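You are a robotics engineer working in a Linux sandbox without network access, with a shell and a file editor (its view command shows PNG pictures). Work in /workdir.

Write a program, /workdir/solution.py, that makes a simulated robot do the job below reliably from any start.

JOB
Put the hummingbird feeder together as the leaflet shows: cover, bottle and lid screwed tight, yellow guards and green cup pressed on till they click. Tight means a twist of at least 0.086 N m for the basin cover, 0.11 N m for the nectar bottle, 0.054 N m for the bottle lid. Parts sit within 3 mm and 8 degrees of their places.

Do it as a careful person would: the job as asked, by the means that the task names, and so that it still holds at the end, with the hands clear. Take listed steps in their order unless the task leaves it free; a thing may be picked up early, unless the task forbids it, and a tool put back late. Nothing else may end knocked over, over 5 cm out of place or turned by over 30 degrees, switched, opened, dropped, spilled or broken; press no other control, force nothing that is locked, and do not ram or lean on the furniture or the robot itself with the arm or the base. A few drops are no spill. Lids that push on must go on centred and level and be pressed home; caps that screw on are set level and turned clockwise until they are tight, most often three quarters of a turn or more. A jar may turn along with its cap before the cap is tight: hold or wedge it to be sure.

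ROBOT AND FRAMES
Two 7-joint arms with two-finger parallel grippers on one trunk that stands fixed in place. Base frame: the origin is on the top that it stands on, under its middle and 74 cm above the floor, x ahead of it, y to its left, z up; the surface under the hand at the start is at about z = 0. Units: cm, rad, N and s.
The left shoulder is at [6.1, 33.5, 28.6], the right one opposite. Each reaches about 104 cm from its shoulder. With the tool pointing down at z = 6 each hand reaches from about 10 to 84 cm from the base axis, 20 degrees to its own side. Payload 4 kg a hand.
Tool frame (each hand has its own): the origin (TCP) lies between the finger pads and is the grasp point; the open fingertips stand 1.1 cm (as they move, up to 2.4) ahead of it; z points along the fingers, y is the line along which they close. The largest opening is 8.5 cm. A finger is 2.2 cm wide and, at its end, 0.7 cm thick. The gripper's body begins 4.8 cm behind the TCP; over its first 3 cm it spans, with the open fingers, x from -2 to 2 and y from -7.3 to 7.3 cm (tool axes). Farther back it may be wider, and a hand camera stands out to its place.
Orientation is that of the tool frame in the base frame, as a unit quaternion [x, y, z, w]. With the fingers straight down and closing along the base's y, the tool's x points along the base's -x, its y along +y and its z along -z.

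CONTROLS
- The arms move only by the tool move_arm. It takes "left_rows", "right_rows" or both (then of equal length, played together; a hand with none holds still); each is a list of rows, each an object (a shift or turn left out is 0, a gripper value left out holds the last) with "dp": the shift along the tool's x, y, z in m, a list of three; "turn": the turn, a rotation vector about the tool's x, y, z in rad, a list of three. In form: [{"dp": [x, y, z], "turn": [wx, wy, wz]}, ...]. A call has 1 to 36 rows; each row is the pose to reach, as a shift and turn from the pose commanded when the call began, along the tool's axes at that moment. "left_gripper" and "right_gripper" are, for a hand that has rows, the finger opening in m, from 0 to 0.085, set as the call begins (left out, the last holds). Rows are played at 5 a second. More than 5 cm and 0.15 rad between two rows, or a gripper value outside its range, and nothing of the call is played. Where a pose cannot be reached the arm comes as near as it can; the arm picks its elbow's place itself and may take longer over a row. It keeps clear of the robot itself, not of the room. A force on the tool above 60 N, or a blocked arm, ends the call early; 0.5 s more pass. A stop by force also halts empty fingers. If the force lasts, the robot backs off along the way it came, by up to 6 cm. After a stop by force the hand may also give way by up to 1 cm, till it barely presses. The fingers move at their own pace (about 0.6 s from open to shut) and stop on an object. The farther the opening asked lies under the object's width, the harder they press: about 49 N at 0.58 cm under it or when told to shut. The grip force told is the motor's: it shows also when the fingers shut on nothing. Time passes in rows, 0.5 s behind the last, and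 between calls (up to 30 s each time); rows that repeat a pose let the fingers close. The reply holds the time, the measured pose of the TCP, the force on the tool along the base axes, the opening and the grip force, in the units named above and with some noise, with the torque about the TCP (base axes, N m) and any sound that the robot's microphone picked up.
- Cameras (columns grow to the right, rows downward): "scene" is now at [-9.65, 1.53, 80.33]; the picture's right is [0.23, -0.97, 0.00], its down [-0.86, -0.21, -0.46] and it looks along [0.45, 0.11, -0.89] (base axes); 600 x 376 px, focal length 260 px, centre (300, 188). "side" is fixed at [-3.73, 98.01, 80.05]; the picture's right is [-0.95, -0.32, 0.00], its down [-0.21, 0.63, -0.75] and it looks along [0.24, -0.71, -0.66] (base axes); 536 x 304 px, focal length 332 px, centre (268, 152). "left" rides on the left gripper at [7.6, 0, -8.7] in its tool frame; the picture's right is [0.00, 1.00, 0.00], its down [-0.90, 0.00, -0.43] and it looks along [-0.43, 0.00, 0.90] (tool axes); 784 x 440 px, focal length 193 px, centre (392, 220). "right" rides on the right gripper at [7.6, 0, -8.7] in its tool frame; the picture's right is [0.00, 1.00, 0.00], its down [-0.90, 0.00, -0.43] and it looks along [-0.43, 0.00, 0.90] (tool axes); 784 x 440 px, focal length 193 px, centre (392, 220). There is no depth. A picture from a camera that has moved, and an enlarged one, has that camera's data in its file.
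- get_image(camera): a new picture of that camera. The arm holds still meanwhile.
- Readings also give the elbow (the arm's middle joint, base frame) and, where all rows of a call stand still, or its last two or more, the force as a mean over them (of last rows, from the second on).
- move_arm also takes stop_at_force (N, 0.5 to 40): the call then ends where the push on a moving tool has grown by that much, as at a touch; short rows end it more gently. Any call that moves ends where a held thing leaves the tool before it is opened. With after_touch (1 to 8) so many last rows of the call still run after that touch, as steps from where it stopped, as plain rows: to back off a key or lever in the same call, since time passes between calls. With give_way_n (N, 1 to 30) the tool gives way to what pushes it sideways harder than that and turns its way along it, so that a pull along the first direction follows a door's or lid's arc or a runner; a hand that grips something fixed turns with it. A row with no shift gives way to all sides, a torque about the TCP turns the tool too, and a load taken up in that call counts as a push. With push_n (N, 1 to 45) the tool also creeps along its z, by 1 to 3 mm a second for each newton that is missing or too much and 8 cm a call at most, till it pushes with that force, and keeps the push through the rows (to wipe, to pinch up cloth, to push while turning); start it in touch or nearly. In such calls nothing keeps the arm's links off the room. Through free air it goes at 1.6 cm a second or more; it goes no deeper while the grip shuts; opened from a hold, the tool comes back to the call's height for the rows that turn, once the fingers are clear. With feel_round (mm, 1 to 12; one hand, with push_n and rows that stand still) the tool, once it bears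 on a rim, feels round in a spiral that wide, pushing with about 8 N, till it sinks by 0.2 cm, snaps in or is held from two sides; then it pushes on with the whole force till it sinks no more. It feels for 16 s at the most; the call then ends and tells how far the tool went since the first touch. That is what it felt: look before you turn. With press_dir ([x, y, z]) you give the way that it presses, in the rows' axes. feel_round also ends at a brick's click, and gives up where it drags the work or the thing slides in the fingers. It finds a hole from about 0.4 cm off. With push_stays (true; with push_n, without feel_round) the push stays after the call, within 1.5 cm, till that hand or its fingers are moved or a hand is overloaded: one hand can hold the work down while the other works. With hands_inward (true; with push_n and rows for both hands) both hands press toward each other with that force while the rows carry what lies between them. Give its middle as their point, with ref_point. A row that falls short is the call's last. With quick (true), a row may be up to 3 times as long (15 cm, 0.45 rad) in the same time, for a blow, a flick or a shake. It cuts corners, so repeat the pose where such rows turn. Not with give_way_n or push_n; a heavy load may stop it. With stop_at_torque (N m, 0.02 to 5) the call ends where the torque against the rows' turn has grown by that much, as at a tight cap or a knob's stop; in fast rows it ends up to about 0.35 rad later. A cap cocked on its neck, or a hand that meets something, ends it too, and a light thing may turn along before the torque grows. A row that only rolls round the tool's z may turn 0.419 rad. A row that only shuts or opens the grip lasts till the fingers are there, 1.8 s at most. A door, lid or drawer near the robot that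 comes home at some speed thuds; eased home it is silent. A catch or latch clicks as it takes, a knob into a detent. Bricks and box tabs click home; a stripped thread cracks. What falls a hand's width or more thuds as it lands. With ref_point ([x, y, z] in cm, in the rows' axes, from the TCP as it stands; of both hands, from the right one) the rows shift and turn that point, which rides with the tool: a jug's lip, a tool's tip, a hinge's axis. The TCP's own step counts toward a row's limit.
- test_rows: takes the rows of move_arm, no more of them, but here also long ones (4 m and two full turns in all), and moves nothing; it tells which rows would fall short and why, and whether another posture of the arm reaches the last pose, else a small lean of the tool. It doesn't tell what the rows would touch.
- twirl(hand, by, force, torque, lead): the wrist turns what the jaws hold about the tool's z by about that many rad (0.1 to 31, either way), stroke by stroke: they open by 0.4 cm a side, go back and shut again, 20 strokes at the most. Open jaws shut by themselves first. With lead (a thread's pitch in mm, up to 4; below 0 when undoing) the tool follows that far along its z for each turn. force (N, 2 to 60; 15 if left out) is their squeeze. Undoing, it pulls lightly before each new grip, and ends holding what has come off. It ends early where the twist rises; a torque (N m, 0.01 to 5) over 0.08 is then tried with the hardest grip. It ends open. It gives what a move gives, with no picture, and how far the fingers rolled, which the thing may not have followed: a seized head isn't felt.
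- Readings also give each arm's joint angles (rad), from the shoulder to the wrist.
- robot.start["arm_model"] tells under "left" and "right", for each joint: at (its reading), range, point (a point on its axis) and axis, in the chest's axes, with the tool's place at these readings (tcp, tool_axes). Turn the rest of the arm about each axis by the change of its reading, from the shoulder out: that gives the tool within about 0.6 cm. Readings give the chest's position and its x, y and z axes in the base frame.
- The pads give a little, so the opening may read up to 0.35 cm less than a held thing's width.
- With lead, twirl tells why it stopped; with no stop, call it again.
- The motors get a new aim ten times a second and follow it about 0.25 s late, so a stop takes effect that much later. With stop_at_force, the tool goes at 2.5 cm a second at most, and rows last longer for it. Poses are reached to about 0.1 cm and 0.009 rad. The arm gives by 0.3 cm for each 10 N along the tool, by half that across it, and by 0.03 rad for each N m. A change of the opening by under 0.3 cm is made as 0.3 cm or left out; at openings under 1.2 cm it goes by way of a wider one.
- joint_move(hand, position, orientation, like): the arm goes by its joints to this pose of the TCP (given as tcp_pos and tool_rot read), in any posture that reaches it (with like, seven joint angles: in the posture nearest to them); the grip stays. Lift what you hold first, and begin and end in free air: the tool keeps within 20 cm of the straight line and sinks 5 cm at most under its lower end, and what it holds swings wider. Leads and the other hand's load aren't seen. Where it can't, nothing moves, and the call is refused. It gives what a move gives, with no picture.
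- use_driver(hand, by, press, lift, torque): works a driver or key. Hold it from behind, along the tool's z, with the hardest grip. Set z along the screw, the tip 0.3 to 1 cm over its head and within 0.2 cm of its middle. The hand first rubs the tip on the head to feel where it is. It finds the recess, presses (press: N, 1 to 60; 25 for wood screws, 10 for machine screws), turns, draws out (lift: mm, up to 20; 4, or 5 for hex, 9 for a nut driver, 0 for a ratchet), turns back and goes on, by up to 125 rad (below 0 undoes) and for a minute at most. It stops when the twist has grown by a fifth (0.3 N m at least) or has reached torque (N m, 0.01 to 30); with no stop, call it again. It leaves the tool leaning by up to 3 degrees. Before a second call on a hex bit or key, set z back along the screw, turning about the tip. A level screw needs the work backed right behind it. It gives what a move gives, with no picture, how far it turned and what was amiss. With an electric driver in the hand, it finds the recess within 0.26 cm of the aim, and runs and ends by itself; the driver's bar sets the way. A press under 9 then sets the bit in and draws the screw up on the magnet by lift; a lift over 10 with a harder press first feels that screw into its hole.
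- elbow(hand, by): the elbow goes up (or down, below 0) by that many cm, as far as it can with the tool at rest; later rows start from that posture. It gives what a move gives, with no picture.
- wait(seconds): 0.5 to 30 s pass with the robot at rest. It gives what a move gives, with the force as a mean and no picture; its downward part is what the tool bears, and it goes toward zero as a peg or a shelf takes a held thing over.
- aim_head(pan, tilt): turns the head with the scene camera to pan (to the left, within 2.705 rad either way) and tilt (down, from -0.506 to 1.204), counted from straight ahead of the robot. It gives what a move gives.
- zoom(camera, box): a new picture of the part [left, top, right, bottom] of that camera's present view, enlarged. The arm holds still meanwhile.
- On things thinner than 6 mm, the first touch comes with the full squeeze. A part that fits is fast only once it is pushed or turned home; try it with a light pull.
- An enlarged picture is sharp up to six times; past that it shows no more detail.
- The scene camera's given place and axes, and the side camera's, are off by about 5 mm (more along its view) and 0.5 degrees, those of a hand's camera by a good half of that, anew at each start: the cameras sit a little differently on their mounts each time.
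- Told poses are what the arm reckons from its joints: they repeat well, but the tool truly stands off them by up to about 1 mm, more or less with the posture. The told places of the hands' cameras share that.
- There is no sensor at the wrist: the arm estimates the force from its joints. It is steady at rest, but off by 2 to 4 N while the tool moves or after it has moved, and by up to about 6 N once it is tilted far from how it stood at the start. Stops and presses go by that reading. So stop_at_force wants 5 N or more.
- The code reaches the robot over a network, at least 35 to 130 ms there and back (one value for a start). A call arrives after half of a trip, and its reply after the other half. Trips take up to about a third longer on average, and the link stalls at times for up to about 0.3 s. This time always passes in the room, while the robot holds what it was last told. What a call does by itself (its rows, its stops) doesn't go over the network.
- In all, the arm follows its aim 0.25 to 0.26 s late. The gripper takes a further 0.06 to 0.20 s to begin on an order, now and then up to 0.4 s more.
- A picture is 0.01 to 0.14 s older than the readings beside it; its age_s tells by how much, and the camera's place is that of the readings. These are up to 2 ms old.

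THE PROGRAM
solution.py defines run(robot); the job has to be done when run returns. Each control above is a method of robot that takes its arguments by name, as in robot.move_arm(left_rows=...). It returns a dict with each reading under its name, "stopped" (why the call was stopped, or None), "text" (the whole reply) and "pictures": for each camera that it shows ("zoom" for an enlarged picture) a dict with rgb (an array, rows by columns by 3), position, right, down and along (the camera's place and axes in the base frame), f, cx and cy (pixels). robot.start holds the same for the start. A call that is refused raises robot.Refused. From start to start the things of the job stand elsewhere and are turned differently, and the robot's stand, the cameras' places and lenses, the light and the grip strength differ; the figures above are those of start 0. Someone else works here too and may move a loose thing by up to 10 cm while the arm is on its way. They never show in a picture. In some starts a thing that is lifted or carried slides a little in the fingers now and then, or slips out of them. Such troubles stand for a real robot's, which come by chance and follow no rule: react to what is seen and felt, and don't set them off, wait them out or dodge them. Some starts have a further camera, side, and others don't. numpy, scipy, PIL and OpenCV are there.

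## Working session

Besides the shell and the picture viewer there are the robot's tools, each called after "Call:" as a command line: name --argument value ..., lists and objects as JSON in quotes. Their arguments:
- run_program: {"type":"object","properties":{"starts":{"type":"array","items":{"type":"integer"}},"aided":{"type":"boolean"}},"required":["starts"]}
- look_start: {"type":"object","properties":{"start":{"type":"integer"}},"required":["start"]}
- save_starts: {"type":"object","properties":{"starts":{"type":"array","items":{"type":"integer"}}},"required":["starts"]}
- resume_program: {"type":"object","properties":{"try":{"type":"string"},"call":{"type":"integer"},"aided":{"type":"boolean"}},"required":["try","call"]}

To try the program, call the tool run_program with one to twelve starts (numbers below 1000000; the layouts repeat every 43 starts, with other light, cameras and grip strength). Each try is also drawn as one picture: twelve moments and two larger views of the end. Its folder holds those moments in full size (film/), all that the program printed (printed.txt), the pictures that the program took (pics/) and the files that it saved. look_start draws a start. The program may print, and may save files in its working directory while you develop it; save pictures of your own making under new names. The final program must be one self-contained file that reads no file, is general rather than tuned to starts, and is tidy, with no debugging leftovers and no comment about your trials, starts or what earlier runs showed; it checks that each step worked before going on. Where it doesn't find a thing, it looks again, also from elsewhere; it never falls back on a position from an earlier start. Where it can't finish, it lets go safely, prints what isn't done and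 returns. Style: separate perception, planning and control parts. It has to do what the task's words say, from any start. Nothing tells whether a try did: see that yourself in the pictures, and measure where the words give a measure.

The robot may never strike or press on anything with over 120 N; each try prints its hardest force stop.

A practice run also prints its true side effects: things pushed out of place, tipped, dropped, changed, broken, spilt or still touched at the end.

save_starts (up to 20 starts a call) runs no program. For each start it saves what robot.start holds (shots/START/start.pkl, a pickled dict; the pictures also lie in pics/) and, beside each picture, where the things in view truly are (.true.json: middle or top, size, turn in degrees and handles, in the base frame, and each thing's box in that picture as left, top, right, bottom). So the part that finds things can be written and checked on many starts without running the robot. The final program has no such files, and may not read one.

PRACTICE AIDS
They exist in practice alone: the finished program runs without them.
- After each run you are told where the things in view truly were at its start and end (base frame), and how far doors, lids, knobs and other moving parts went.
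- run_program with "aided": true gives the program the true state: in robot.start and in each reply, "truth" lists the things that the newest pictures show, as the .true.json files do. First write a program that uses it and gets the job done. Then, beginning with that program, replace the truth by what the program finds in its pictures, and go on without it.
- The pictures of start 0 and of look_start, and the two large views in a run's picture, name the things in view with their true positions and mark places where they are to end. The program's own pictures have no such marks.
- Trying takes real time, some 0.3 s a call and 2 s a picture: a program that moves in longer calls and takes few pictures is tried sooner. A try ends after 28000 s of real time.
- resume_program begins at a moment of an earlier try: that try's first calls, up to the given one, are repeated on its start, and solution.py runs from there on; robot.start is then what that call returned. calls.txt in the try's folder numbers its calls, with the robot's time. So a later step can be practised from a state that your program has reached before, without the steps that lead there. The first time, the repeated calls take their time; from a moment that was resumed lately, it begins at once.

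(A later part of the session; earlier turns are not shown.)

```bash
cd /workdir && cat src/35*.py
```

```text
# ======================================================================================
# Perception: what lies where on the table
# ======================================================================================

FAIR_SCORE, GOOD_SCORE, SURE_SCORE = 0.45, 0.62, 0.75
ARM_REACH, WALL_GAP = 112.0, 1.5


class Scene:
    """The things found so far. Those in mounted make up the feeder, basin first."""

    def __init__(self, shoulders):
        self.shoulders = shoulders
        self.things, self.mounted = [], []
        self.held = None
        self.leaflet, self.table = None, None
        self.refuted = []

    def loose(self, kind):
        return [t for t in self.things if t.kind is kind and t not in self.mounted and t is not self.held]

    def fitted(self, kind):
        return [t for t in self.mounted if t.kind is kind]

    def missing(self):
        return [kind for kind in KINDS if sum(t.kind is kind for t in self.things) < kind.count]

    def obstacles(self):
        return [t for t in self.things if t is not self.held]

    def refute(self, thing):
        """Forgets a thing; the like of it will need more proof at that place."""
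        self.things.remove(thing)
        self.refuted.append(thing)

    def find_furniture(self, views):
        """Finds the leaflet and the table, and tells whether it did."""
        if self.leaflet is None:
            self.leaflet = find_leaflet(views, ARM_REACH)
        if self.leaflet is not None:
            for view in views:
                self.hide_leaflet(view)
            self.table = find_table(views, self.leaflet)
        return self.table is not None

    def outside(self, points):
        """How far points lie beyond the table's edges, seen from above."""
        return (np.abs(apply(inverse(self.table), points)[..., :2]) - TABLE_HALVES).max(axis=-1)

    def wall_distance(self, points):
        """A wall may rise just behind each edge of the table but the one that the leaflet faces."""
        if self.table is None:
            return np.full(points.shape[:-1], np.inf)
        x, y, _ = np.moveaxis(apply(inverse(self.table), points), -1, 0)
        return np.minimum(TABLE_HALVES[0] - x, TABLE_HALVES[1] - np.abs(y)) + WALL_GAP

    def leaflet_distance(self, points):
        if self.leaflet is None:
            return np.full(points.shape[:-1], np.inf)
        x, y, z = np.moveaxis(apply(inverse(self.leaflet), points), -1, 0)
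        slope = unit(LEAFLET_RISE)
        profile = np.max([z * slope[0] - x * slope[2], z - LEAFLET_RISE[2], x - LEAFLET_DEPTH], axis=0)
        beside = np.abs(y) - LEAFLET_HALF_WIDTH
        return np.hypot(np.maximum(profile, 0), np.maximum(beside, 0)) + np.minimum(np.maximum(profile, beside), 0)

    def hide_leaflet(self, view):
        if self.leaflet is not None:
            view.hide([np.vstack([LEAFLET_FACE, LEAFLET_FOOT])], self.leaflet, 0.015)

    def update(self, view, middle, radius, wanted=None):
        """Refits the loose things within a circle, and seeks those that are missing or have been moved;
        the wanted one even if little of its place shows. Returns the things that the view bears out."""
        view = view.without(self.mounted + [self.held] * bool(self.held), 0.015)
        borne_out, doubted = [], []
        for thing in [t for kind in KINDS for t in self.loose(kind) if norm((t.middle - middle)[:2]) < radius]:
            again = fit_resting(view, thing.kind, thing.pose, 0.6)
            alone = all(t.kind is not thing.kind or t.floor_distance(again.middle) > 0 for t in borne_out)
            if alone and again.score > (GOOD_SCORE if thing is wanted else SURE_SCORE):
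                thing.pose = again.pose
                borne_out.append(thing)
            elif thing is wanted or view.share_seen(thing) > 0.8:
                doubted.append(thing)
        return borne_out + self.seek(view, middle, radius + 8, doubted)

    def seek(self, view, middle, radius, doubted):
        """Seeks missing things, and doubted ones anew, within a circle. Returns those that it finds."""
        finds = []
        for kind in KINDS:
            if kind not in self.missing() and all(t.kind is not kind for t in doubted):
                continue
            for found in detect(view, kind, middle, radius, lambda spots: self.vacant(kind, spots, doubted)):
                former = min((t for t in doubted if t.kind is kind), default=None,
                             key=lambda t: norm(t.middle - found.middle))
                near = former and norm(former.middle - found.middle) < 3
                if found.score < (GOOD_SCORE if near else SURE_SCORE):
                    continue
                if not self.vacant(kind, found.middle[None], doubted)[0]:
                    continue
                if near or former and kind not in self.missing():
                    doubted.remove(former)
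                    former.move_to(found.pose)
                    finds.append(former)
                elif kind in self.missing():
                    self.things.append(found)
                    finds.append(found)
        return finds

    def survey(self, fresh, older):
        """Takes stock of the loose things anew, the large ones first. What was known and what the fresh
        views suggest is weighed in all views, and the guesses best borne out are kept."""
        known = [t for kind in KINDS for t in self.loose(kind)]
        self.things = [t for t in self.things if t not in known]
        for kinds in [KINDS[:3]] + [(kind,) for kind in KINDS[3:]]:
            views = [view.without(self.things, 0.004) for view in fresh + older]
            guesses = []
            for kind in [kind for kind in kinds if kind in self.missing()]:
                guesses += [(t, 0.3) for t in known if t.kind is kind]
                for view in views[:len(fresh)]:
                    found = detect(view, kind, self.table[:3, 3], norm(TABLE_HALVES), lambda s: self.vacant(kind, s))
                    guesses += [(t, 0.0) for t in found if t.score > GOOD_SCORE]
            things = [weigh(views, guess) for guess, _ in guesses]
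            for thing, (_, credit) in zip(things, guesses):
                thing.score += credit - 0.6 * sum(t.kind is thing.kind and norm(t.middle - thing.middle) < 2
                                                  for t in self.refuted)
            for thing in sorted(things, key=lambda t: -t.score):
                if thing.score > 0.2 and thing.kind in self.missing() and self.vacant(thing.kind, thing.middle[None], (), 1)[0]:
                    self.things.append(thing)

    def vacant(self, kind, spots, doubted=(), margin=0.0):
        """Whether a part of the kind could lie at the spots, by a margin away from the like of it."""
        free = (self.outside(spots) < 0) & (self.leaflet_distance(spots) > 0)
        for other in self.obstacles():
            if other not in doubted and {kind, other.kind} != {SEAL, BLOCK}:
                free &= other.floor_distance(spots) > margin * (other.kind is kind)
        if kind is SEAL:
            blocks = [norm((spots - block.place)[:, :2]) < 2.5 for block in self.loose(BLOCK)]
            free &= np.any(blocks, axis=0) == (spots[:, 2] > 1)
        return free

    @property
    def site(self):
        """The feeder's middle, on the table's level."""
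        return self.mounted[0].place * (1, 1, 0)

    def add_to_feeder(self, thing):
        seat = min(self.seats(thing.kind), key=lambda place: norm(place - thing.place))
        thing.pose = standing(seat, yaw_of(thing.pose), thing.kind.seat)
        self.mounted.append(thing)

    def ports(self):
        """The places of the four ports, on the table's level."""
        yaw = yaw_of(self.fitted(COVER)[0].pose)
        return [self.site + PORT_RADIUS * heading(yaw + i * np.pi / 2) for i in range(4)]

    def seats(self, kind):
        """The places on the feeder, on the table's level, that still lack a part of the kind."""
        places = self.ports() if kind.count > 1 else [self.site]
        return [p for p in places if all(norm((t.place - p)[:2]) > 1 for t in self.fitted(kind))]

    def feeder(self):
        """The foot of the feeder as far as it is put together, as one thing."""
        basin = self.mounted[0]
        if self.fitted(BOTTLE):
            return Thing(CLOSED_BASIN, basin.pose)
        if not self.fitted(COVER):
            return Thing(RINGED_BASIN if self.fitted(RING) else BASIN, basin.pose)
        pose = standing(self.site, yaw_of(self.fitted(COVER)[0].pose))
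        rim, neck, ports = ([piece + COVER.seat * UP for piece in pieces] for _, pieces in COVER.layers)
        layers = [("red", rim + [HUB]), ("dark", neck)]
        covered = {kind: [any(norm((t.place - place)[:2]) < 1 for t in self.fitted(kind)) for place in self.ports()]
                   for kind in (FLOWER, GUARD)}
        pegs = [np.maximum(port, (-np.inf, -np.inf, GUARD.seat * flower))
                for port, flower, guard in zip(ports, covered[FLOWER], covered[GUARD]) if not guard]
        guards = repeated(GUARD.pieces[0] + (PORT_RADIUS, 0, GUARD.seat), 4)
        guards = [piece for piece, there in zip(guards, covered[GUARD]) if there]
        layers += [layer for layer in (("shade", pegs), ("yellow", guards)) if layer[1]]
        return Thing(Kind("feeder", layers, COVER.solids, CLOSED_BASIN.blob, period=COVER.period), pose)

    def track_feeder(self, view, turned=False):
        """Refits the feeder, or seeks it if it has been moved or turned. Tells whether it was found."""
        feeder = self.feeder()
        found = None if turned else fit_resting(view, feeder.kind, feeder.pose, 0.5)
        if turned or found.score < GOOD_SCORE:
            others = [fit_any_turn(view, feeder.kind, feeder.place, 0, 0, yaw_of(feeder.pose))] + [found] * (not turned)
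            if others[0].score < GOOD_SCORE:
                others += detect(view, feeder.kind, feeder.place, 14, lambda s: self.outside(s) < 0, yaw_of(feeder.pose))
            found = max(others, key=lambda thing: thing.score)
        if found.score < FAIR_SCORE:
            return False
        before = feeder.pose
        feeder.move_to(found.pose)
        self.carry_feeder(feeder.pose @ inverse(before))
        return True

    def track_top(self, view):
        """Refits the feeder by its topmost part, the bottle or the lid. Tells whether that shows."""
        top = self.mounted[-1]
        found = fit_resting(view, BOTTLE_MOUTH if top.kind is BOTTLE else top.kind, top.pose, 0.6)
        if found.score > FAIR_SCORE:
            self.carry_feeder(shift(*found.place - top.place))
        return found.score > FAIR_SCORE

    def carry_feeder(self, motion):
        for thing in self.mounted:
            thing.pose = motion @ thing.pose

    def track_ring(self, view):
        """Refits the perch ring round the basin. Tells by how much it has turned, or None if it doesn't show."""
        ring = self.fitted(RING)[0]
        others = [t for t in self.mounted if t.kind not in (BASIN, RING, FLOWER, GUARD)]
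        view = view.without(others + [Thing(BASIN, self.mounted[0].pose)], 0.004)
        found = fit_any_turn(view, RING, ring.place, 0, RING.seat)
        if found.score < 0.3:
            return None
        before = yaw_of(ring.pose)
        ring.move_to(found.pose)
        return wrap(yaw_of(ring.pose) - before)
```

```bash
cd /workdir && cat src/40*.py src/45*.py
```

```text
# ======================================================================================
# Planning: arm kinematics
# ======================================================================================

LINK_RADIUS = 5.0


def spin(axis, angles):
    """Rotation matrices about one axis for a vector of angles."""
    k = np.cross(np.eye(3), axis)
    return np.eye(3) + np.sin(angles)[:, None, None] * k + (1 - np.cos(angles))[:, None, None] * (k @ k)


class Kinematics:
    """Forward and inverse kinematics of one arm, for many postures at once."""

    def __init__(self, model, chest):
        self.limits = np.array(model["range"])
        self.axes, self.points = np.zeros((7, 3)), np.zeros((7, 3))
        undo = chest
        for i, reading in enumerate(model["at"]):
            self.axes[i] = unit(undo[:3, :3] @ model["axis"][i])
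            self.points[i] = apply(undo, np.array([model["point"][i]]))[0]
            undo = shift(*self.points[i]) @ turn(*(-reading * self.axes[i])) @ shift(*-self.points[i]) @ undo
        tool = shift(*model["tcp"])
        tool[:3, :3] = Rotation.from_matrix(np.transpose(model["tool_axes"])).as_matrix()
        self.tool = undo @ tool
        self.signs = np.sign(self.axes.sum(axis=1))
        self.shoulder = np.append(self.points[0, :2], self.points[1, 2])
        self.upper, self.fore, self.hand = np.diff([*self.points[[1, 3, 5], 2], self.tool[2, 3]])

    def forward(self, q):
        """Tool poses, and the points and axes of the joints, for postures q (n x 7)."""
        q = np.atleast_2d(q)
        rot, move = np.tile(np.eye(3), (len(q), 1, 1)), np.zeros((len(q), 3))
        points, axes = [], []
        for i in range(7):
            points.append(rot @ self.points[i] + move)
            axes.append(rot @ self.axes[i])
            rot = rot @ spin(self.axes[i], q[:, i])
            move = points[-1] - rot @ self.points[i]
        carried = np.tile(np.eye(4), (len(q), 1, 1))
        carried[:, :3, :3], carried[:, :3, 3] = rot, move
        return carried @ self.tool, np.stack(points, 1), np.stack(axes, 1)

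    def seed(self, poses, swivel):
        """Closed-form postures of an arm without link offsets; swivel is the third joint."""
        y, z = np.eye(3)[1:]
        wrist = poses[:, :3, 3] - self.hand * poses[:, :3, 2] - self.shoulder
        cosine = (norm(wrist) ** 2 - self.upper ** 2 - self.fore ** 2) / (2 * self.upper * self.fore)
        q4 = np.arccos(np.clip(cosine, -0.95, 0.985))
        q3 = np.broadcast_to(swivel, q4.shape)
        out = self.fore * np.sin(q4)
        side = np.clip(out * np.sin(q3) / np.maximum(norm(wrist[:, :2]), 1e-6), -1, 1)
        q1 = azimuth(wrist) - np.arcsin(side)
        q2 = (np.arctan2(norm(wrist[:, :2]) * np.sqrt(1 - side ** 2), wrist[:, 2])
              - np.arctan2(out * np.cos(q3), self.upper + self.fore * np.cos(q4)))
        forearm = spin(z, q1) @ spin(y, q2) @ spin(z, q3) @ spin(y, q4)
        rest = np.swapaxes(forearm, 1, 2) @ poses[:, :3, :3] @ self.tool[:3, :3].T
        q5 = azimuth(rest[:, :, 2])
        bend = np.where(np.abs(q5) > 0.6 * np.pi, -1, 1)
        q5 = np.where(bend < 0, wrap(q5 + np.pi), q5)
        q6 = bend * np.arccos(np.clip(rest[:, 2, 2], -1, 1))
        q7 = azimuth((np.swapaxes(spin(z, q5) @ spin(y, q6), 1, 2) @ rest)[:, :, 0])
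        return wrap(np.stack([q1, q2, q3, q4, q5, q6, q7], 1) * self.signs)

    def refine(self, q, poses, rounds=5):
        """Postures near q that reach the poses with the third joint kept, and whether they do."""
        q = np.array(q, float)
        for left in range(rounds, -1, -1):
            tools, points, axes = self.forward(q)
            slew = rotation_vector(poses[:, :3, :3] @ np.swapaxes(tools[:, :3, :3], 1, 2))
            error = np.hstack([poses[:, :3, 3] - tools[:, :3, 3], 30 * slew])
            if not left:
                return q, norm(error) < 0.15
            jac = np.concatenate([np.cross(axes, tools[:, None, :3, 3] - points), 30 * axes], 2)
            jac[:, 2] = 0
            step = jac @ np.linalg.solve(np.swapaxes(jac, 1, 2) @ jac + 0.3 * np.eye(6), error[..., None])
            q += np.clip(step[..., 0], -0.3, 0.3)

    def capsules(self, q):
        """(End, end, radius) of the arm's base, upper arm, forearm, wrist and hand."""
        tool, joints, _ = self.forward(q)
        palm = tool[0, :3, 3] - 8 * tool[0, :3, 2]
        chain = [self.shoulder * (1, 1, 0), self.shoulder, joints[0, 3], joints[0, 5], palm]
        return [(a, b, LINK_RADIUS) for a, b in zip(chain, chain[1:])] + [(palm, palm, 10.0)]

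    def roll_room(self, q, way):
        """How far the last joint can roll the tool about its z, forward (1) or back (-1)."""
        way = way * self.signs[6] * np.sign(self.tool[2, 2])
        return self.limits[6, 1] - 0.2 - way * np.asarray(q)[..., 6]

    def slack(self, q):
        """How far the postures are from the nearest joint limit."""
        return np.minimum(q - self.limits[:, 0], self.limits[:, 1] - q).min(axis=-1)


# ======================================================================================
# Planning: grasps, places and routes
# ======================================================================================

# The trunk as capsules: foot, plate, pole and head.
TRUNK = [((0, 0, 0), (0, 0, 2), 5.0), ((-9, 0, 9.5), (4.5, 0, 9.5), 3.6), ((0, 0, 11), (-15, 0, 70), 1.8),
         ((-14, 0, 78), (-14, 0, 81), 8.0)]
# Joint angles, signs aside, with which an arm stands folded above its base, and its turn inward.
PARK = np.array([0.0, 0.05, 0.0, 0.4, 0.0, 1.95, 0.0])
PARK_TURN = {"left": 0.0, "right": 0.75}
SWIVELS = (0.0, -0.6, 0.6)
LOOK_GAP = 1.5
LEANS = np.radians([0, 15, -15, 30, -30, 45, -45, 55, -55, 65, -65])


@dataclass
class Move:
    """A way to take a thing. The grasp is the tool's pose in the thing's frame; goal is the
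    pose in which to set it down, or None if it can go straight onto the feeder."""
    hand: str
    grasp: np.ndarray
    cost: float
    goal: np.ndarray = None


@dataclass
class Fitting:
    """How a part goes onto the feeder; heights are those of its underside.

    rim: where it first meets the feeder. landing: how low it gets once it has found its way.
    aside: how far it is held back and to one side, so that the camera sees past it.
    feel: how widely it may feel round for its way, in mm. thread: the turn that screws it home.
    """
    rim: float
    landing: float
    aside: tuple
    feel: float = 0.0
    thread: float = 0.0
    clicks: bool = False

    def lookout(self, tools):
        """The poses from which to look at the seat, for tool poses over it at the table's level."""
        return shift(z=self.rim + LOOK_GAP) @ tools @ shift(-self.aside[0], self.aside[1])


FITTINGS = {
    RING: Fitting(3.45, 1.6, (7, 0)),
    COVER: Fitting(3.45, 2.97, (9, 0), feel=3, thread=2 * np.pi),
    FLOWER: Fitting(5.4, 3.8, (2.2, 0), feel=4),
    GUARD: Fitting(5.4, 4.7, (1.5, 0), feel=2, clicks=True),
    SEAL: Fitting(5.5, 3.8, (4, 0)),
    BOTTLE: Fitting(5.5, 5.0, (12, 0), feel=2, thread=4 * np.pi),
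    LID: Fitting(16.7, 16.1, (6, 0), thread=2 * np.pi),
    MOAT: Fitting(18.2, 17.3, (4, 8), clicks=True),
}


def over_seat(seat, grasp, yaw):
    """The upright tool pose that has the held thing's origin at the seat."""
    tool = pointing_down(seat, yaw)
    return tool @ shift(*-inverse(grasp)[:3, 3])


def opening_for(kind):
    """The opening with which the fingers pass over a part."""
    return 4.9 if kind is SEAL else kind.grip[2] + float(np.clip(0.3 * kind.grip[2], 0.85, 1.4))


def grasp_pose(point, floor, width, yaw, lean):
    """The tool pose whose pads hold the point and stay above the floor."""
    height, sine, cosine = point[2] - floor, abs(np.sin(lean)), np.cos(lean)
    aside = min(PAD_HALF_WIDTH, (height + 0.4 * sine) / (sine + cosine)) if lean else PAD_HALF_WIDTH
    depth = min((height - (aside - 0.2) * sine) / cosine, 1.9)
    pose = pointing_down(point, yaw, lean)
    return pose @ shift(x=-np.sign(lean) * (PAD_HALF_WIDTH - aside), z=depth - tip_reach(width))


def upright_grasps(thing, scene):
    kind = thing.kind
    radius, height, width, floor = kind.grip
    yaws = np.arange(24) * np.pi / 12
    if kind is FLOWER:
        yaws = yaws[::4]
    elif kind is RING:
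        yaws = yaws[np.abs(wrap(yaws, np.pi / 2)) > 0.4]
    yaws = yaws + yaw_of(thing.pose)
    if kind is SEAL and thing.place[2] > 1 and scene.loose(BLOCK):
        yaws = yaw_of(scene.loose(BLOCK)[0].pose) + np.array([-0.5, 0.5]) * np.pi
    return [grasp_pose(thing.place + height * UP + radius * heading(yaw + side * np.pi / 2),
                       max(thing.place[2] + floor, 0.1), width, yaw, lean)
            for yaw in yaws for side in ((-1, 1) if radius else (1,)) for lean in LEANS]


def lying_grasps(thing):
    """The fingers close across the axis; round a thick part they may also be rolled to one side."""
    kind, axis = thing.kind, thing.pose[:3, 2]
    _, height, width, _ = kind.grip
    tools = []
    for station in (9.7, 8.2, 6.3) if kind is BOTTLE else (min(height, kind.height / 2),):
        point = thing.place + station * axis
        for roll in (0.0, -0.3, 0.3) if width > 4 else (0.0,):
            floor = max(point[2] - kind.radius, 0) + 0.15 + (opening_for(kind) / 2 + 0.9) * abs(roll)
            rolled = shift(*point) @ turn(*roll * axis) @ shift(*-point)
            tools += [rolled @ grasp_pose(point, floor, width, azimuth(axis) + yaw, lean)
                      for yaw in (0, np.pi) for lean in LEANS]
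    return tools


def grasps(thing, scene):
    """All ways to hold a thing, as tool poses."""
    return np.array(upright_grasps(thing, scene) if thing.upright else lying_grasps(thing))


def lean_of(tools):
    return np.arccos(np.clip(-tools[..., 2, 2], -1, 1))


def backed_off(tools, rise):
    """Tool poses raised along the way by which they are approached."""
    way = UP - tools[..., :3, 2]
    raised = tools.copy()
    raised[..., :3, 3] += rise * way / way[..., 2:]
    return raised


def hover_height(thing):
    """How far above its grasp the hand waits for a last look at a thing."""
    return 6.0 if thing.upright else 7.0


class Planner:
    """Chooses among poses by reach and by room. It reads the arms' postures but moves nothing."""

    def __init__(self, scene, arms):
        self.scene, self.arms = scene, arms
        self.parked = {hand: arms[hand].kinematics.capsules(self.park_posture(hand)) for hand in HANDS}

    def park_posture(self, hand):
        return self.arms[hand].kinematics.signs * (PARK + np.eye(7)[0] * PARK_TURN[hand])

    def gaps(self, hand, q, opening, load=None, target=None):
        """For each posture, the least room around the arm.

        load: points of what the hand holds, in the tool frame.
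        target: the thing that it takes or sets down, so that fingers and load may be on the table.
        """
        kinematics = self.arms[hand].kinematics
        tools, joints, _ = kinematics.forward(q)
        front = finger_spheres(opening)
        if load is not None:
            front = np.vstack([front, np.pad(load, ((0, 0), (0, 1)))])
        local = np.vstack([front, hand_spheres(opening)])
        along = np.linspace(0, 1, 6)[:, None]
        links = [joints[:, None, a] * (1 - along) + joints[:, None, b] * along for a, b in ((1, 3), (3, 5))]
        centres = np.concatenate([apply(tools, local[:, :3]), links[0][:, 2:], links[1][:, 1:]], axis=1)
        radii = np.append(local[:, 3], np.full(9, LINK_RADIUS))
        is_front = np.arange(len(radii)) < len(front)

        room = np.minimum(self.scene.leaflet_distance(centres) - 1.5, self.scene.wall_distance(centres))
        for a, b, radius in TRUNK + self.parked[HANDS[hand == "left"]]:
            room = np.minimum(room, segment_distance(centres, np.array(a), np.array(b)) - radius - 0.8)
        base = segment_distance(centres[:, :len(local)], kinematics.shoulder * (1, 1, 0), kinematics.shoulder + 8 * UP)
        room[:, :len(local)] = np.minimum(room[:, :len(local)], base - LINK_RADIUS - 0.8)
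        on_table = is_front & (centres[..., 2] - radii > -0.15) & (target is not None)
        room = np.minimum(room, np.where(on_table, np.inf, centres[..., 2]))
        for thing in self.scene.obstacles():
            near = norm(centres - thing.middle) - radii < thing.kind.radius + thing.kind.height / 2 + 4
            near &= ~(is_front & (thing is target or target is not None and {thing.kind, target.kind} == {SEAL, BLOCK}))
            room[near] = np.minimum(room[near], thing.distance(centres[near]))
        return (room - radii).min(axis=1)

    def assess(self, hand, stages, opening, load=None, target=None, least=0.15):
        """Postures and costs for candidates that each pass through several tool poses.

        stages: stacks of poses, one for each stage; the postures are those of the first.
        """
        kinematics = self.arms[hand].kinematics
        postures, costs = np.zeros((len(stages[0]), 7)), np.full(len(stages[0]), np.inf)
        for swivel in SWIVELS:
            wrist = stages[0][:, :3, 3] - kinematics.hand * stages[0][:, :3, 2] - kinematics.shoulder
            chosen = np.flatnonzero((costs > 3 * abs(swivel)) & (np.abs(norm(wrist) - 48) < 27))
            if not len(chosen):
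                continue
            q, first, cost = kinematics.seed(stages[0][chosen], swivel), None, np.zeros(len(chosen))
            for poses in stages:
                q, reached = kinematics.refine(q, poses[chosen])
                room, slack = self.gaps(hand, q, opening, load, target), kinematics.slack(q)
                strain = 0.8 * np.maximum(2.5 - room, 0) + 5 * np.maximum(0.3 - slack, 0)
                strain += 4 * np.maximum(0.35 - np.abs(q[:, 5]), 0)
                for bump in self.arms[hand].bumps:
                    strain += 30 * np.maximum(0.4 - np.abs(q - bump)[:, :4].max(axis=1), 0)
                cost = np.maximum(cost, np.where(reached & (slack > 0.07) & (room > least), strain, np.inf))
                first = q if first is None else first
            better = cost + 3 * abs(swivel) < costs[chosen]
            postures[chosen[better]], costs[chosen[better]] = first[better], cost[better] + 3 * abs(swivel)
        return postures, costs

    def effort(self, hand, postures):
        """A small cost for how far the joints have to go."""
        return 0.35 * np.abs(postures - self.arms[hand].joints).max(axis=-1)

    def takes(self, thing, hands, upright_tool=False):
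        """The feasible ways to take a thing, best first."""
        tools = grasps(thing, self.scene)
        if upright_tool:
            tools = tools[lean_of(tools) < 0.01]
        moves = []
        for hand in hands:
            stages = [backed_off(tools, share * hover_height(thing)) for share in (1, 0.4, 0)]
            postures, costs = self.assess(hand, stages, opening_for(thing.kind), target=thing)
            costs += self.effort(hand, postures) + 1.5 * lean_of(tools) + 8 * np.abs(tools[:, 2, 1])
            moves += [Move(hand, inverse(thing.pose) @ tools[i], costs[i]) for i in np.flatnonzero(np.isfinite(costs))]
        return sorted(moves, key=lambda move: move.cost)

    def floor_room(self, spots, ignored):
        """The distance from spots on the table to the nearest thing, and to the nearest fixture."""
        things = [t.floor_distance(spots) for t in self.scene.obstacles() if t not in ignored]
        fixtures = [norm((spots - s)[:, :2]) - LINK_RADIUS for s in self.scene.shoulders]
        fixtures += [norm(spots) - 7.5, self.scene.leaflet_distance(spots)]
        return np.min(things, axis=0), np.min(fixtures, axis=0)

    def spots(self, inset):
        spots = level_grid(np.arange(-100, 100, 2.0), 0).reshape(-1, 3)
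        return spots[self.scene.outside(spots) < -inset]

    def reach(self, hand, spots):
        return norm((spots - self.arms[hand].kinematics.shoulder)[..., :2])

    def sites(self, basin):
        """Places at which to build the feeder, the basin's own first, and their costs."""
        spots = np.vstack([basin.place * (1, 1, 0), self.spots(14)])
        moved = np.arange(len(spots)) > 0
        room, fixed_room = self.floor_room(spots, [basin] + self.scene.loose(RING))
        works = {hand: np.abs(self.reach(hand, spots) - 46.5) < 16.5 for hand in HANDS}
        cost = 1.5 * moved + 0.8 * np.maximum(12 - room, 0) + 0.4 * np.maximum(15 - fixed_room, 0)
        cost += 0.01 * norm(spots - basin.place)
        for thing in self.scene.things:
            if thing.kind not in (BASIN, BLOCK, BOTTLE, MOAT):
                handy = np.any([works[hand] & (abs(self.reach(hand, thing.place) - 48) < 22 + thing.kind.grip[0])
                                for hand in HANDS], axis=0)
                cost += (3.0 if thing.kind is SEAL else 1.0) * ~handy
        fits = (room > 9.3) & (fixed_room > 11.5) & (works["left"] | works["right"]) & (spots[:, 0] > 5)
        fits &= ~moved | (self.floor_room(spots, [basin])[0] > 8)
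        return spots, np.where(fits, cost, np.inf)

    @property
    def site_hands(self):
        """The hands that can work on the feeder."""
        if not self.scene.mounted:
            return HANDS
        off = {hand: abs(self.reach(hand, self.scene.site) - 46.5) for hand in HANDS}
        return [hand for hand in HANDS if off[hand] <= max(18, min(off.values()))]

    def clear_basin(self, basin):
        """A move that brings the basin to a better site, or None."""
        spots, costs = self.sites(basin)
        takes, better = self.takes(basin, HANDS, upright_tool=True), costs < costs[0]
        moves = [move for hand in HANDS for take in [take for take in takes if take.hand == hand][:2]
                 for move in self.set_downs(basin, take, np.eye(4), spots[better], 2 * costs[better])[:1]]
        return min(moves, key=lambda move: move.cost, default=None)

    def set_downs(self, thing, move, attitude, spots=None, spot_costs=0.0, most=300):
        """Moves that set a thing down in an attitude, turned any way, at handy spots; best first."""
        kind, kinematics = thing.kind, self.arms[move.hand].kinematics
        lying = tilt_of(attitude) > 0.3
        if spots is None:
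            extent = np.hypot(kind.radius, kind.height / 2) if lying else kind.radius
            spots = self.spots(extent + 6)
            room = np.minimum(*self.floor_room(spots, [thing])) - extent
            if lying:
                handy = np.min([np.abs(self.reach(hand, spots) - 48) for hand in HANDS], axis=0) - 8
            else:
                handy = np.min([np.abs(self.reach(hand, spots) - 47) for hand in self.site_hands], axis=0) - 17
            spot_costs = 0.6 * np.maximum(6 - room, 0) + np.maximum(handy, 0) + 0.02 * norm(spots - thing.middle)
            spots, spot_costs = spots[room > 1.2], spot_costs[room > 1.2]
        centred = shift(*-(attitude[:3, 2] * kind.height / 2 + attitude[:3, 3]) * (1, 1, 0)) @ attitude
        goals = np.array([turn(z=yaw) @ centred for yaw in np.arange(12) * np.pi / 6])[None].repeat(len(spots), 0)
        goals[..., :3, 3] += spots[:, None]
        costs = (np.zeros((12, len(spots))) + spot_costs).T.ravel()
        goals = goals.reshape(-1, 4, 4)
        tools = goals @ move.grasp
        wrist = tools[:, :3, 3] - kinematics.hand * tools[:, :3, 2]
        usable = (self.reach(move.hand, wrist) > 24) & (norm(wrist - kinematics.shoulder) < 70)
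        usable = np.flatnonzero(usable & (self.scene.wall_distance(wrist) > LINK_RADIUS))
        chosen = usable[np.argsort(costs[usable], kind="stable")[:2 * most]]
        chosen = chosen[::max(1, len(chosen) // most)]
        if not len(chosen):
            return []
        stages = [backed_off(tools[chosen], rise) for rise in (5, 0)]
        _, strain = self.assess(move.hand, stages, opening_for(kind), target=thing)
        total = move.cost + strain + costs[chosen] + 1.5 * lean_of(tools[chosen])
        return [Move(move.hand, move.grasp, total[i], goals[chosen[i]])
                for i in np.argsort(total) if np.isfinite(total[i])]

    def shifts(self, thing, stand_up):
        """Moves that stand a thing up, or that set it down elsewhere as it lies; best first."""
        takes = self.takes(thing, HANDS)
        attitude = np.eye(4) if stand_up or thing.upright else thing.pose
        if stand_up:
            takes = sorted((move for move in takes if lean_of(move.grasp) < np.radians(76)),
                           key=lambda move: move.cost + 3 * lean_of(move.grasp) - 0.4 * move.grasp[2, 3])
        moves = []
        for hand in HANDS:
            for move in [move for move in takes if move.hand == hand][:3]:
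                moves += self.set_downs(thing, move, attitude)[:1 if stand_up else 4]
        return sorted(moves, key=lambda move: move.cost + stand_up * (2 * lean_of(move.grasp) - 0.4 * move.grasp[2, 3]))

    def next_move(self, thing, depth=3):
        """The first move of the shortest chain that ends with the thing upright under an upright
        tool of a hand that works at the site, or None."""
        for steps in range(depth):
            move = self.chain(thing, steps)
            if move:
                return move
        return None

    def chain(self, thing, steps):
        if not steps:
            return next(iter(self.takes(thing, self.site_hands, upright_tool=True)), None) if thing.upright else None
        now = thing.pose
        for move in self.shifts(thing, stand_up=not thing.upright and steps == 1)[:6]:
            thing.pose = move.goal
            leads_on = self.chain(thing, steps - 1)
            thing.pose = now
            if leads_on:
                return move
        return None

    def posture_for(self, hand, pose, opening, load=None):
        """The best posture for a tool pose, or None."""
        postures, costs = self.assess(hand, [pose[None]], opening, load, least=-0.3)
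        return postures[0] if np.isfinite(costs[0]) else None

    def viewpoint(self, place):
        """The hand and the tool's pose from which a camera best looks down on a place."""
        poses = np.array([pointing_down(place + rise * UP, yaw) @ shift(x=-6) for rise in (10, 18, 28)
                          for yaw in np.arange(12) * np.pi / 6])
        best = []
        for hand in HANDS:
            postures, costs = self.assess(hand, [poses], FULL_OPENING)
            costs += self.effort(hand, postures) + 0.1 * poses[:, 2, 3]
            best.append((costs.min(), hand, poses[np.argmin(costs)]))
        return min(best, key=lambda choice: choice[0])[1:]

    def delivery(self, hand, thing, grasp, seats, fitting, opening):
        """The tool's pose with the thing over one of the seats, at the table's level, or None."""
        kind, kinematics = thing.kind, self.arms[hand].kinematics
        middle = self.scene.site
        tools, extra = [], []
        for seat in seats:
            yaws = np.arange(24) * np.pi / 12
            if kind.count > 1:
                yaws = azimuth(middle - seat) + np.array([0, -0.3, 0.3, np.pi, np.pi - 0.3, np.pi + 0.3])
            elif kind is SEAL:
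                yaws = azimuth(self.scene.ports()[0] - middle) + (np.arange(4) + 0.5) * np.pi / 2
            tools += [over_seat(seat, grasp, yaw) for yaw in yaws]
            extra += [0.6 * (1 - heading(yaw) @ unit((middle - seat) * (1, 1, 0))) * (kind.count > 1) for yaw in yaws]
        tools = np.array(tools)
        stages = [fitting.lookout(tools), shift(z=fitting.rim + LOOK_GAP) @ tools]
        postures, costs = self.assess(hand, stages, opening, apply(inverse(grasp), kind.surface))
        seated, reached = kinematics.refine(postures, shift(z=kind.seat) @ tools)
        costs += np.where(reached & (kinematics.slack(seated) > 0.07), 0, np.inf) + extra + self.effort(hand, postures)
        if fitting.thread:
            costs += 1.5 * np.maximum(3.8 - kinematics.roll_room(seated, 1), 0)
            costs += 1.5 * np.maximum(0.8 - kinematics.roll_room(seated, -1), 0)
        return tools[np.argmin(costs)] if np.isfinite(costs.min()) else None

    def route(self, hand, goal, opening, load=None):
        """Postures by which an arm gets from where it is to the goal posture, or None."""
        kinematics, start = self.arms[hand].kinematics, self.arms[hand].joints
        ends = np.array([start, goal])
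        room = self.gaps(hand, ends, opening, load)
        tools = kinematics.forward(ends)[0]
        inward = unit((kinematics.shoulder - tools[:, :3, 3]) * (1, 1, 0))
        options = [[]]
        for rise, back in ((3, 0), (7, 0), (13, 0), (22, 0), (7, 10), (15, 10), (25, 15), (35, 10)):
            raised = tools.copy()
            raised[:, :3, 3] += rise * UP + back * inward
            vias, reached = kinematics.refine(ends, raised, rounds=8)
            vias = list(vias[reached & (kinematics.slack(vias) > 0.03)])
            options += [[via] for via in vias] + [vias] * (len(vias) == 2)
        park = self.park_posture(hand)
        options += [vias[:1] + [np.append(start[0], park[1:]), np.append(goal[0], park[1:])] + vias[1:]
                    for vias in options if len(vias) == 2]
        for vias in options:
            corners = [start, *vias, goal]
            path = np.vstack([np.linspace(a, b, 3 + int(np.abs(b - a).max() / 0.04))
                              for a, b in zip(corners, corners[1:])])
            from_ends = np.abs(path[:, None] - ends).max(axis=2)
            needed = np.minimum(2.0, (room - 0.25 + 4 * from_ends).min(axis=1))
            if np.all(self.gaps(hand, path, opening, load) > needed):
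                return corners[1:]
        return None
```

```bash
cd /workdir && cat src/50*.py src/55*.py
```

```text
# ======================================================================================
# Control: the link to the robot, the arms and the cameras
# ======================================================================================

class Trouble(Exception):
    """A step did not work out."""


class Refusal(Trouble):
    """The robot would not do what it was asked."""


class Link:
    """Calls the robot, and keeps its latest readings and a count of the clicks that it heard."""

    def __init__(self, robot):
        self.robot, self.readings = robot, dict(robot.start)
        self.clicks = 0

    def call(self, control, **arguments):
        try:
            reply = getattr(self.robot, control)(**arguments)
        except self.robot.Refused as refusal:
            raise Refusal(f"{control} was refused: {refusal}") from refusal
        self.readings.update(reply)
        self.clicks += any(line.startswith("heard") and ("snap" in line or "click" in line)
                           for line in reply["text"].splitlines())
        return reply


class Arm:
    """The motions of one arm."""

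    def __init__(self, link, hand):
        self.link, self.hand = link, hand
        self.kinematics = Kinematics(link.readings["arm_model"][hand], shift(*link.readings["chest position"]))
        self.bumps = []

    def reading(self, name):
        return np.array(self.link.readings[f"{self.hand}_{name}"], float)

    @property
    def pose(self):
        pose = shift(*self.reading("tcp_pos"))
        pose[:3, :3] = Rotation.from_quat(self.reading("tool_rot")).as_matrix()
        return pose

    @property
    def joints(self):
        return self.reading("joint angles")

    @property
    def opening(self):
        return float(self.reading("grip_width"))

    def step_to(self, pose):
        """The shift and the turn from the tool to a pose, along the tool's axes."""
        way = inverse(self.pose) @ pose
        return np.append(way[:3, 3], rotation_vector(way))

    def rows(self, steps):
        return {f"{self.hand}_rows": [{"dp": (step[:3] / 100).tolist(), "turn": step[3:].tolist()} for step in steps]}

    def aim(self, posture, pose):
        return {"hand": self.hand, "position": pose[:3, 3].tolist(), "like": posture.tolist(),
                "orientation": Rotation.from_matrix(pose[:3, :3]).as_quat().tolist()}

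    def move(self, control, **arguments):
        """Makes a move and tells whether it was stopped. An arm that meets the room goes back."""
        posture, pose = self.joints, self.pose
        reply = self.link.call(control, **arguments)
        if "leant on" in reply["text"] or "outside" in (reply["stopped"] or ""):
            self.bumps.append(self.joints)
            if control == "joint_move":
                self.link.call(control, **self.aim(posture, pose))
            else:
                self.link.call(control, **self.rows(np.outer(np.arange(1, 25) / 24, self.step_to(pose))))
            raise Trouble(f"the {self.hand} arm met something")
        return bool(reply["stopped"])

    def play(self, steps, opening=None, **options):
        """Plays rows of (shift, turn) and tells whether they were stopped."""
        if opening is not None:
            options[f"{self.hand}_gripper"] = float(np.clip(opening, 0, FULL_OPENING)) / 100
        return self.move("move_arm", **self.rows(steps), **options)

    def stay(self, rows, **options):
        return self.play(np.zeros((rows, 6)), **options)

    def glide(self, pose, pace=2.5, **options):
        """Goes straight to a pose, by about pace a row."""
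        step = self.step_to(pose)
        rows = min(36, 1 + int(max(norm(step[:3]) / pace, norm(step[3:]) / 0.13)))
        return self.play(np.outer(np.arange(1, rows + 1) / rows, step), **options)

    def feel_to(self, pose, pace=0.4, force=8.0):
        """Goes straight toward a pose until it touches something, and tells how far it fell short.
        The force reading is coarse, so a touch counts only if it repeats."""
        short = np.inf
        for _ in range(4):
            stopped = self.glide(pose, pace, stop_at_force=force)
            before, short = short, norm(self.step_to(pose)[:3])
            if not stopped or before - short < 0.15:
                break
        return short

    def settle(self, pose, lead):
        """Brings the point at lead ahead of the TCP finely into place. The joints stick a little,
        so each correction comes with a dwindling wobble."""
        self.glide(pose, 1.0)
        for attempt in range(10):
            step = self.step_to(pose)
            if norm((step[:3] + np.cross(step[3:], lead * UP))[:2]) < 0.035 + 0.003 * attempt * np.sqrt(lead):
                return
            wobble = [0.06 * (4 - i) * heading(2.1 * i + attempt) for i in range(5)]
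            self.play(step / 2 + np.pad(wobble, ((0, 0), (0, 3))))

    def roll(self, angle, pace, pause=0, **options):
        rows = 1 + int(abs(angle) / pace)
        angles = np.append(np.zeros(pause), np.arange(1, rows + 1) / rows * angle)
        return self.play(np.outer(angles, np.eye(6)[5]), **options)

    def swing(self, posture, pose=None):
        """Goes by the joints to a posture, or to a pose near it; in halves if the robot finds no way."""
        try:
            self.move("joint_move", **self.aim(posture, self.kinematics.forward(posture)[0][0] if pose is None else pose))
        except Refusal:
            if np.abs(posture - self.joints).max() < 0.4:
                raise
            self.swing((self.joints + posture) / 2)
            self.swing(posture, pose)

    def grip(self, opening):
        if abs(opening - self.opening) > 0.3:
            self.stay(2 + int(abs(opening - self.opening) / 1.5), opening=opening)

    def ease_off(self):
        self.stay(3, push_n=3)


class Eyes:
    """Takes pictures, and makes views of them in which the robot and the leaflet are in the way."""

    def __init__(self, link, arms, scene):
        self.link, self.arms, self.scene = link, arms, scene
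        pictures = link.readings["pictures"]
        self.sizes = {camera: np.array(pictures[camera]["rgb"].shape[1::-1])
                      for camera in ("scene", *HANDS, "side") if camera in pictures}
        self.lenses = {hand: View(pictures[hand]).moved(inverse(arms[hand].pose)) for hand in HANDS}
        self.mounts = {}

    def zoom(self, camera, low, high):
        frame = [int(value) for value in (*low, *high)]
        return self.link.call("zoom", camera=camera, box=frame)["pictures"]["zoom"]

    def zoom_on(self, hand, points):
        """A picture from a hand that frames some points, given in the tool frame."""
        size, pixels = self.sizes[hand], self.lenses[hand].project(points)
        low = np.clip(pixels.min(axis=0), 0, size - 60)
        return self.zoom(hand, low, np.clip(pixels.max(axis=0), low + 60, size))

    def calibrate(self, hand):
        """Learns from its view of the open fingers where on the hand the camera really sits."""
        arm = self.arms[hand]
        if hand in self.mounts:
            return
        opening = arm.opening
        arm.grip(FULL_OPENING)
        view = View(self.zoom_on(hand, np.vstack(pad_linings(FULL_OPENING + 1.5)) * (2, 1, 1)))
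        offset = fit_pads(view, arm.pose, arm.opening)
        if offset is not None:
            self.mounts[hand] = apply(inverse(arm.pose), view.place)[0] - offset
        arm.grip(opening)

    def view_of(self, camera, picture):
        view, robot = View(picture), list(TRUNK[:3])
        for hand, arm in self.arms.items():
            robot += arm.kinematics.capsules(arm.joints)[:1 if hand == camera else None]
            if hand == camera:
                view.place = apply(arm.pose, self.mounts.get(hand, self.lenses[hand].place))[0]
                view.hide(gripper_pieces(arm.opening), arm.pose, 0.003 if hand in self.mounts else 0.03)
        view.hide([capsule_piece(*capsule) for capsule in robot])
        self.scene.hide_leaflet(view)
        return view

    def frame(self, hand, points):
        """A close view of some points."""
        return self.view_of(hand, self.zoom_on(hand, apply(inverse(self.arms[hand].pose), points)))

    def look(self, hand, middle, radius, height=3.0):
        """A close view of an upright cylinder of space."""
        return self.frame(hand, lathe((radius, 0), (radius, height), at=middle, sides=12))

    def glance(self, camera):
        return self.view_of(camera, self.link.call("get_image", camera=camera)["pictures"][camera])

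    def panorama(self, camera, whole):
        """The table as far as a camera's whole view shows it, pieced together from four enlarged pictures."""
        points = apply(self.scene.table, level_grid(np.linspace(-1, 1, 41), 0).reshape(-1, 3) * (*TABLE_HALVES, 0))
        pixels = whole.project(points[whole.depth(points) > 1])
        pixels = pixels[whole.shows(pixels)]
        if len(pixels) < 20:
            return whole
        low = np.maximum(pixels.min(axis=0) - 8, 0).astype(int)
        half = (np.minimum(pixels.max(axis=0) + 8, self.sizes[camera]).astype(int) - low) // 2
        tiles = [self.zoom(camera, low + half * at, low + half * at + half) for at in np.ndindex(2, 2)]
        centres = np.array([(tile["cx"], tile["cy"]) for tile in tiles])
        corners, size = np.int32(np.rint(centres[0] - centres)), self.sizes[camera]
        rgb = np.zeros((*(corners[-1] + size)[::-1], 3), np.float32)
        for tile, (x, y) in zip(tiles, corners):
            middle = whole.centre + (size / 2 - (tile["cx"], tile["cy"])) * whole.focal / tile["f"]
            part = cv2.getRectSubPix(whole.rgb, tuple(np.int32(size * whole.focal / tile["f"])), tuple(middle))
            rgb[y:y + size[1], x:x + size[0]] = tile["rgb"] * part.mean(axis=(0, 1)) / tile["rgb"].mean(axis=(0, 1))
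        return self.view_of(camera, {**tiles[0], "rgb": rgb})


# ======================================================================================
# Control: finding, taking, carrying and setting down
# ======================================================================================

HEAD_AIMS = ((0.0, 1.1), (0.5, 1.0), (-0.5, 1.0))


class Handler:
    """Moves things about, one hand at a time; the other arm stays parked."""

    def __init__(self, link):
        self.link = link
        self.arms = {hand: Arm(link, hand) for hand in HANDS}
        self.scene = Scene([arm.kinematics.shoulder for arm in self.arms.values()])
        self.eyes = Eyes(link, self.arms, self.scene)
        self.planner = Planner(self.scene, self.arms)
        self.arm = self.arms[HANDS[0]]
        self.grasp, self.width = None, None
        self.overviews = [self.eyes.view_of(camera, link.readings["pictures"][camera]) for camera in self.eyes.sizes]

    @property
    def load(self):
        return apply(inverse(self.grasp), self.scene.held.kind.surface) if self.scene.held else None

    def follow(self, arm, posture, pose=None):
        route = self.planner.route(arm.hand, posture, arm.opening, self.load)
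        if route is None:
            raise Trouble(f"the {arm.hand} arm has no clear way")
        for via in route[:-1]:
            arm.swing(via)
        arm.swing(posture, pose)

    def park(self, *hands):
        for hand in hands:
            posture = self.planner.park_posture(hand)
            if np.abs(self.arms[hand].joints - posture).max() > 0.3:
                self.follow(self.arms[hand], posture)

    def use(self, hand):
        self.park(*[other for other in HANDS if other != hand])
        self.arm = self.arms[hand]

    def travel(self, pose):
        arm = self.arm
        step = arm.step_to(pose)
        if norm(step[:3]) < 2.5 and norm(step[3:]) < 0.3:
            arm.glide(pose)
        else:
            posture = self.planner.posture_for(arm.hand, pose, arm.opening, self.load)
            if posture is None:
                raise Trouble(f"the {arm.hand} arm has no room at its goal")
            self.follow(arm, posture, pose)
        self.check_hold()
        if norm(arm.step_to(pose)[:3]) > 1:
            raise Trouble(f"the {arm.hand} arm was held up")

    def outlooks(self):
        """Moves the cameras to one place after another, and names those that then see the table anew."""
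        self.park(*HANDS)
        middle = 0.0 if self.scene.table is None else azimuth(self.scene.table[:3, 3] + (10, 0, 0))
        for number, (pan, tilt) in enumerate(HEAD_AIMS):
            self.link.call("aim_head", pan=float(middle + pan), tilt=tilt)
            yield ["scene"] if number else list(self.eyes.sizes)
        for hand in HANDS:
            for bearing in np.radians([-70, -35, 0, 35, 70]):
                place = self.arms[hand].kinematics.shoulder * (1, 1, 0) + 36 * heading(bearing) + 32 * UP
                pose = pointing_down(place, bearing)
                if self.scene.table is not None and self.planner.posture_for(hand, pose, FULL_OPENING) is not None:
                    self.use(hand)
                    self.travel(pose)
                    yield [hand, "scene"]

    def search(self):
        """Takes stock of the table, from more and more places until nothing is missing."""
        scene, views = self.scene, []
        for cameras in self.outlooks():
            wholes = [self.eyes.glance(camera) for camera in cameras]
            if self.overviews is not None:
                self.overviews += wholes
                if not scene.find_furniture(self.overviews):
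                    continue
                self.overviews = None
            fresh = [self.eyes.panorama(*pair) for pair in zip(cameras, wholes)]
            scene.survey(fresh, views)
            views += fresh
            if not scene.missing():
                break
        if scene.table is None:
            raise Trouble("the table and the leaflet don't show")

    def confirm(self, thing):
        """Looks at a thing from where the hand is, and around it if it has gone."""
        for radius in (thing.kind.radius + thing.kind.height / 2 + 6, 25):
            view = self.eyes.look(self.arm.hand, thing.middle * (1, 1, 0), radius)
            if thing in self.scene.update(view, thing.middle, radius, thing):
                return
        self.scene.refute(thing)
        raise Trouble(f"the {thing.kind.name} is not where it was")

    def visit(self, thing):
        """Takes a close look at a thing."""
        hand, pose = self.planner.viewpoint(thing.middle)
        self.use(hand)
        self.travel(pose)
        self.eyes.calibrate(hand)
        self.confirm(thing)

    def take(self, thing, choose):
        """Takes a thing by the move that choose plans, and returns that move."""
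        seen = False
        for _ in range(7):
            move = choose()
            if move is None:
                return None
            self.use(move.hand)
            hover = backed_off(thing.pose @ move.grasp, hover_height(thing))
            step = self.arm.step_to(hover)
            if seen and norm(step[:3]) < 2.2 and norm(step[3:]) < 0.3:
                self.close_on(thing, move.grasp)
                return move
            self.arm.grip(opening_for(thing.kind))
            self.travel(hover)
            self.eyes.calibrate(move.hand)
            self.confirm(thing)
            seen = True
        raise Trouble(f"the {thing.kind.name} doesn't stay in place")

    def close_on(self, thing, grasp):
        arm, kind, tool = self.arm, thing.kind, thing.pose @ grasp
        hover = backed_off(tool, hover_height(thing))
        arm.glide(hover)
        arm.feel_to(backed_off(tool, 1.6), 0.5, 12)
        if arm.feel_to(tool, 0.4, 10) > 0.35:
            arm.glide(hover)
            raise Trouble(f"the fingers met something on the way to the {kind.name}")
        self.squeeze(kind)
        if abs(arm.opening - kind.grip[2]) > 0.35:
            arm.grip(opening_for(kind))
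            arm.glide(hover)
            raise Trouble(f"the fingers missed the {kind.name}")
        across = 0.0 if kind.grip[0] else (inverse(arm.pose) @ thing.pose @ shift(z=kind.grip[1]))[1, 3]
        self.grasp = inverse(thing.pose) @ arm.pose @ shift(y=across)
        self.scene.held, self.width = thing, arm.opening
        arm.glide(hover, 1.2)
        self.check_hold()

    def squeeze(self, kind):
        """Shuts the fingers as hard as they go, or just enough on the soft seal."""
        self.arm.stay(6, opening=kind.grip[2] - (0.0 if kind is SEAL else 0.9))

    def check_hold(self):
        thing = self.scene.held
        if thing:
            thing.pose = self.arm.pose @ inverse(self.grasp)
            if self.arm.opening < self.width - 0.35:
                self.lose()

    def lose(self):
        thing, self.scene.held = self.scene.held, None
        self.scene.things.remove(thing)
        self.arm.grip(opening_for(thing.kind))
        self.scene.update(self.eyes.look(self.arm.hand, thing.middle * (1, 1, 0), 25), thing.middle, 25)
        raise Trouble(f"the {thing.kind.name} slipped out of the fingers")

    def check_grasp(self, view):
        """Refits the held thing between the fingers; tells whether it shows there and hasn't slid."""
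        thing, tool = self.scene.held, self.arm.pose
        firm, loose = (fit_held(view, thing.kind, tool, self.grasp, self.arm.opening, slide) for slide in (0.06, 1.0))
        slid = (loose.middle - firm.middle) @ tool[:3, 2] > 0.33 and loose.score > firm.score - 0.03
        found = loose if slid else firm
        if found.score > FAIR_SCORE:
            thing.pose, self.grasp = found.pose, inverse(found.pose) @ tool
        return found.score > FAIR_SCORE and not slid

    def let_go(self, rise):
        """Opens the fingers and draws them off the held thing."""
        thing, self.scene.held = self.scene.held, None
        thing.pose = self.arm.pose @ inverse(self.grasp)
        self.arm.grip(4.5 if thing.kind is SEAL else opening_for(thing.kind))
        self.arm.glide(backed_off(self.arm.pose, rise), 1.2)

    def set_down(self, goal):
        """Sets the held thing down on the table in the goal pose."""
        arm, thing = self.arm, self.scene.held
        self.travel(backed_off(goal @ self.grasp, 5))
        view = self.eyes.look(arm.hand, goal[:3, 3], thing.kind.radius + 9, thing.kind.height + 5)
        self.check_grasp(view)
        self.scene.update(view, goal[:3, 3], 14)
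        tool = goal @ self.grasp
        arm.glide(shift(z=4) @ tool)
        if arm.feel_to(shift(z=-0.2) @ tool) > 1.2:
            arm.glide(shift(z=5) @ tool)
            raise Trouble(f"something is in the way of the {thing.kind.name}")
        self.let_go(hover_height(thing) + 1)
        thing.pose = goal
        self.confirm(thing)

    def put_away(self):
        """Sets down what the hand still holds, at a free spot."""
        thing = self.scene.held
        attitude = np.eye(4) if thing.upright else shift(z=thing.kind.rests[0][1] - thing.place[2]) @ thing.pose
        moves = self.planner.set_downs(thing, Move(self.arm.hand, self.grasp, 0.0), attitude)
        if not moves:
            raise Trouble(f"there is no room to put the {thing.kind.name} down")
        self.set_down(moves[0].goal)

    def fetch(self, thing):
        """Gets a thing upright into a hand that works on the feeder."""
        for _ in range(6):
            move = self.take(thing, lambda: self.planner.next_move(thing))
            if move is None:
                break
            if move.goal is None:
                return
            self.set_down(move.goal)
        self.scene.refute(thing)
        raise Trouble(f"the {thing.kind.name} can't be brought to the feeder")
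```

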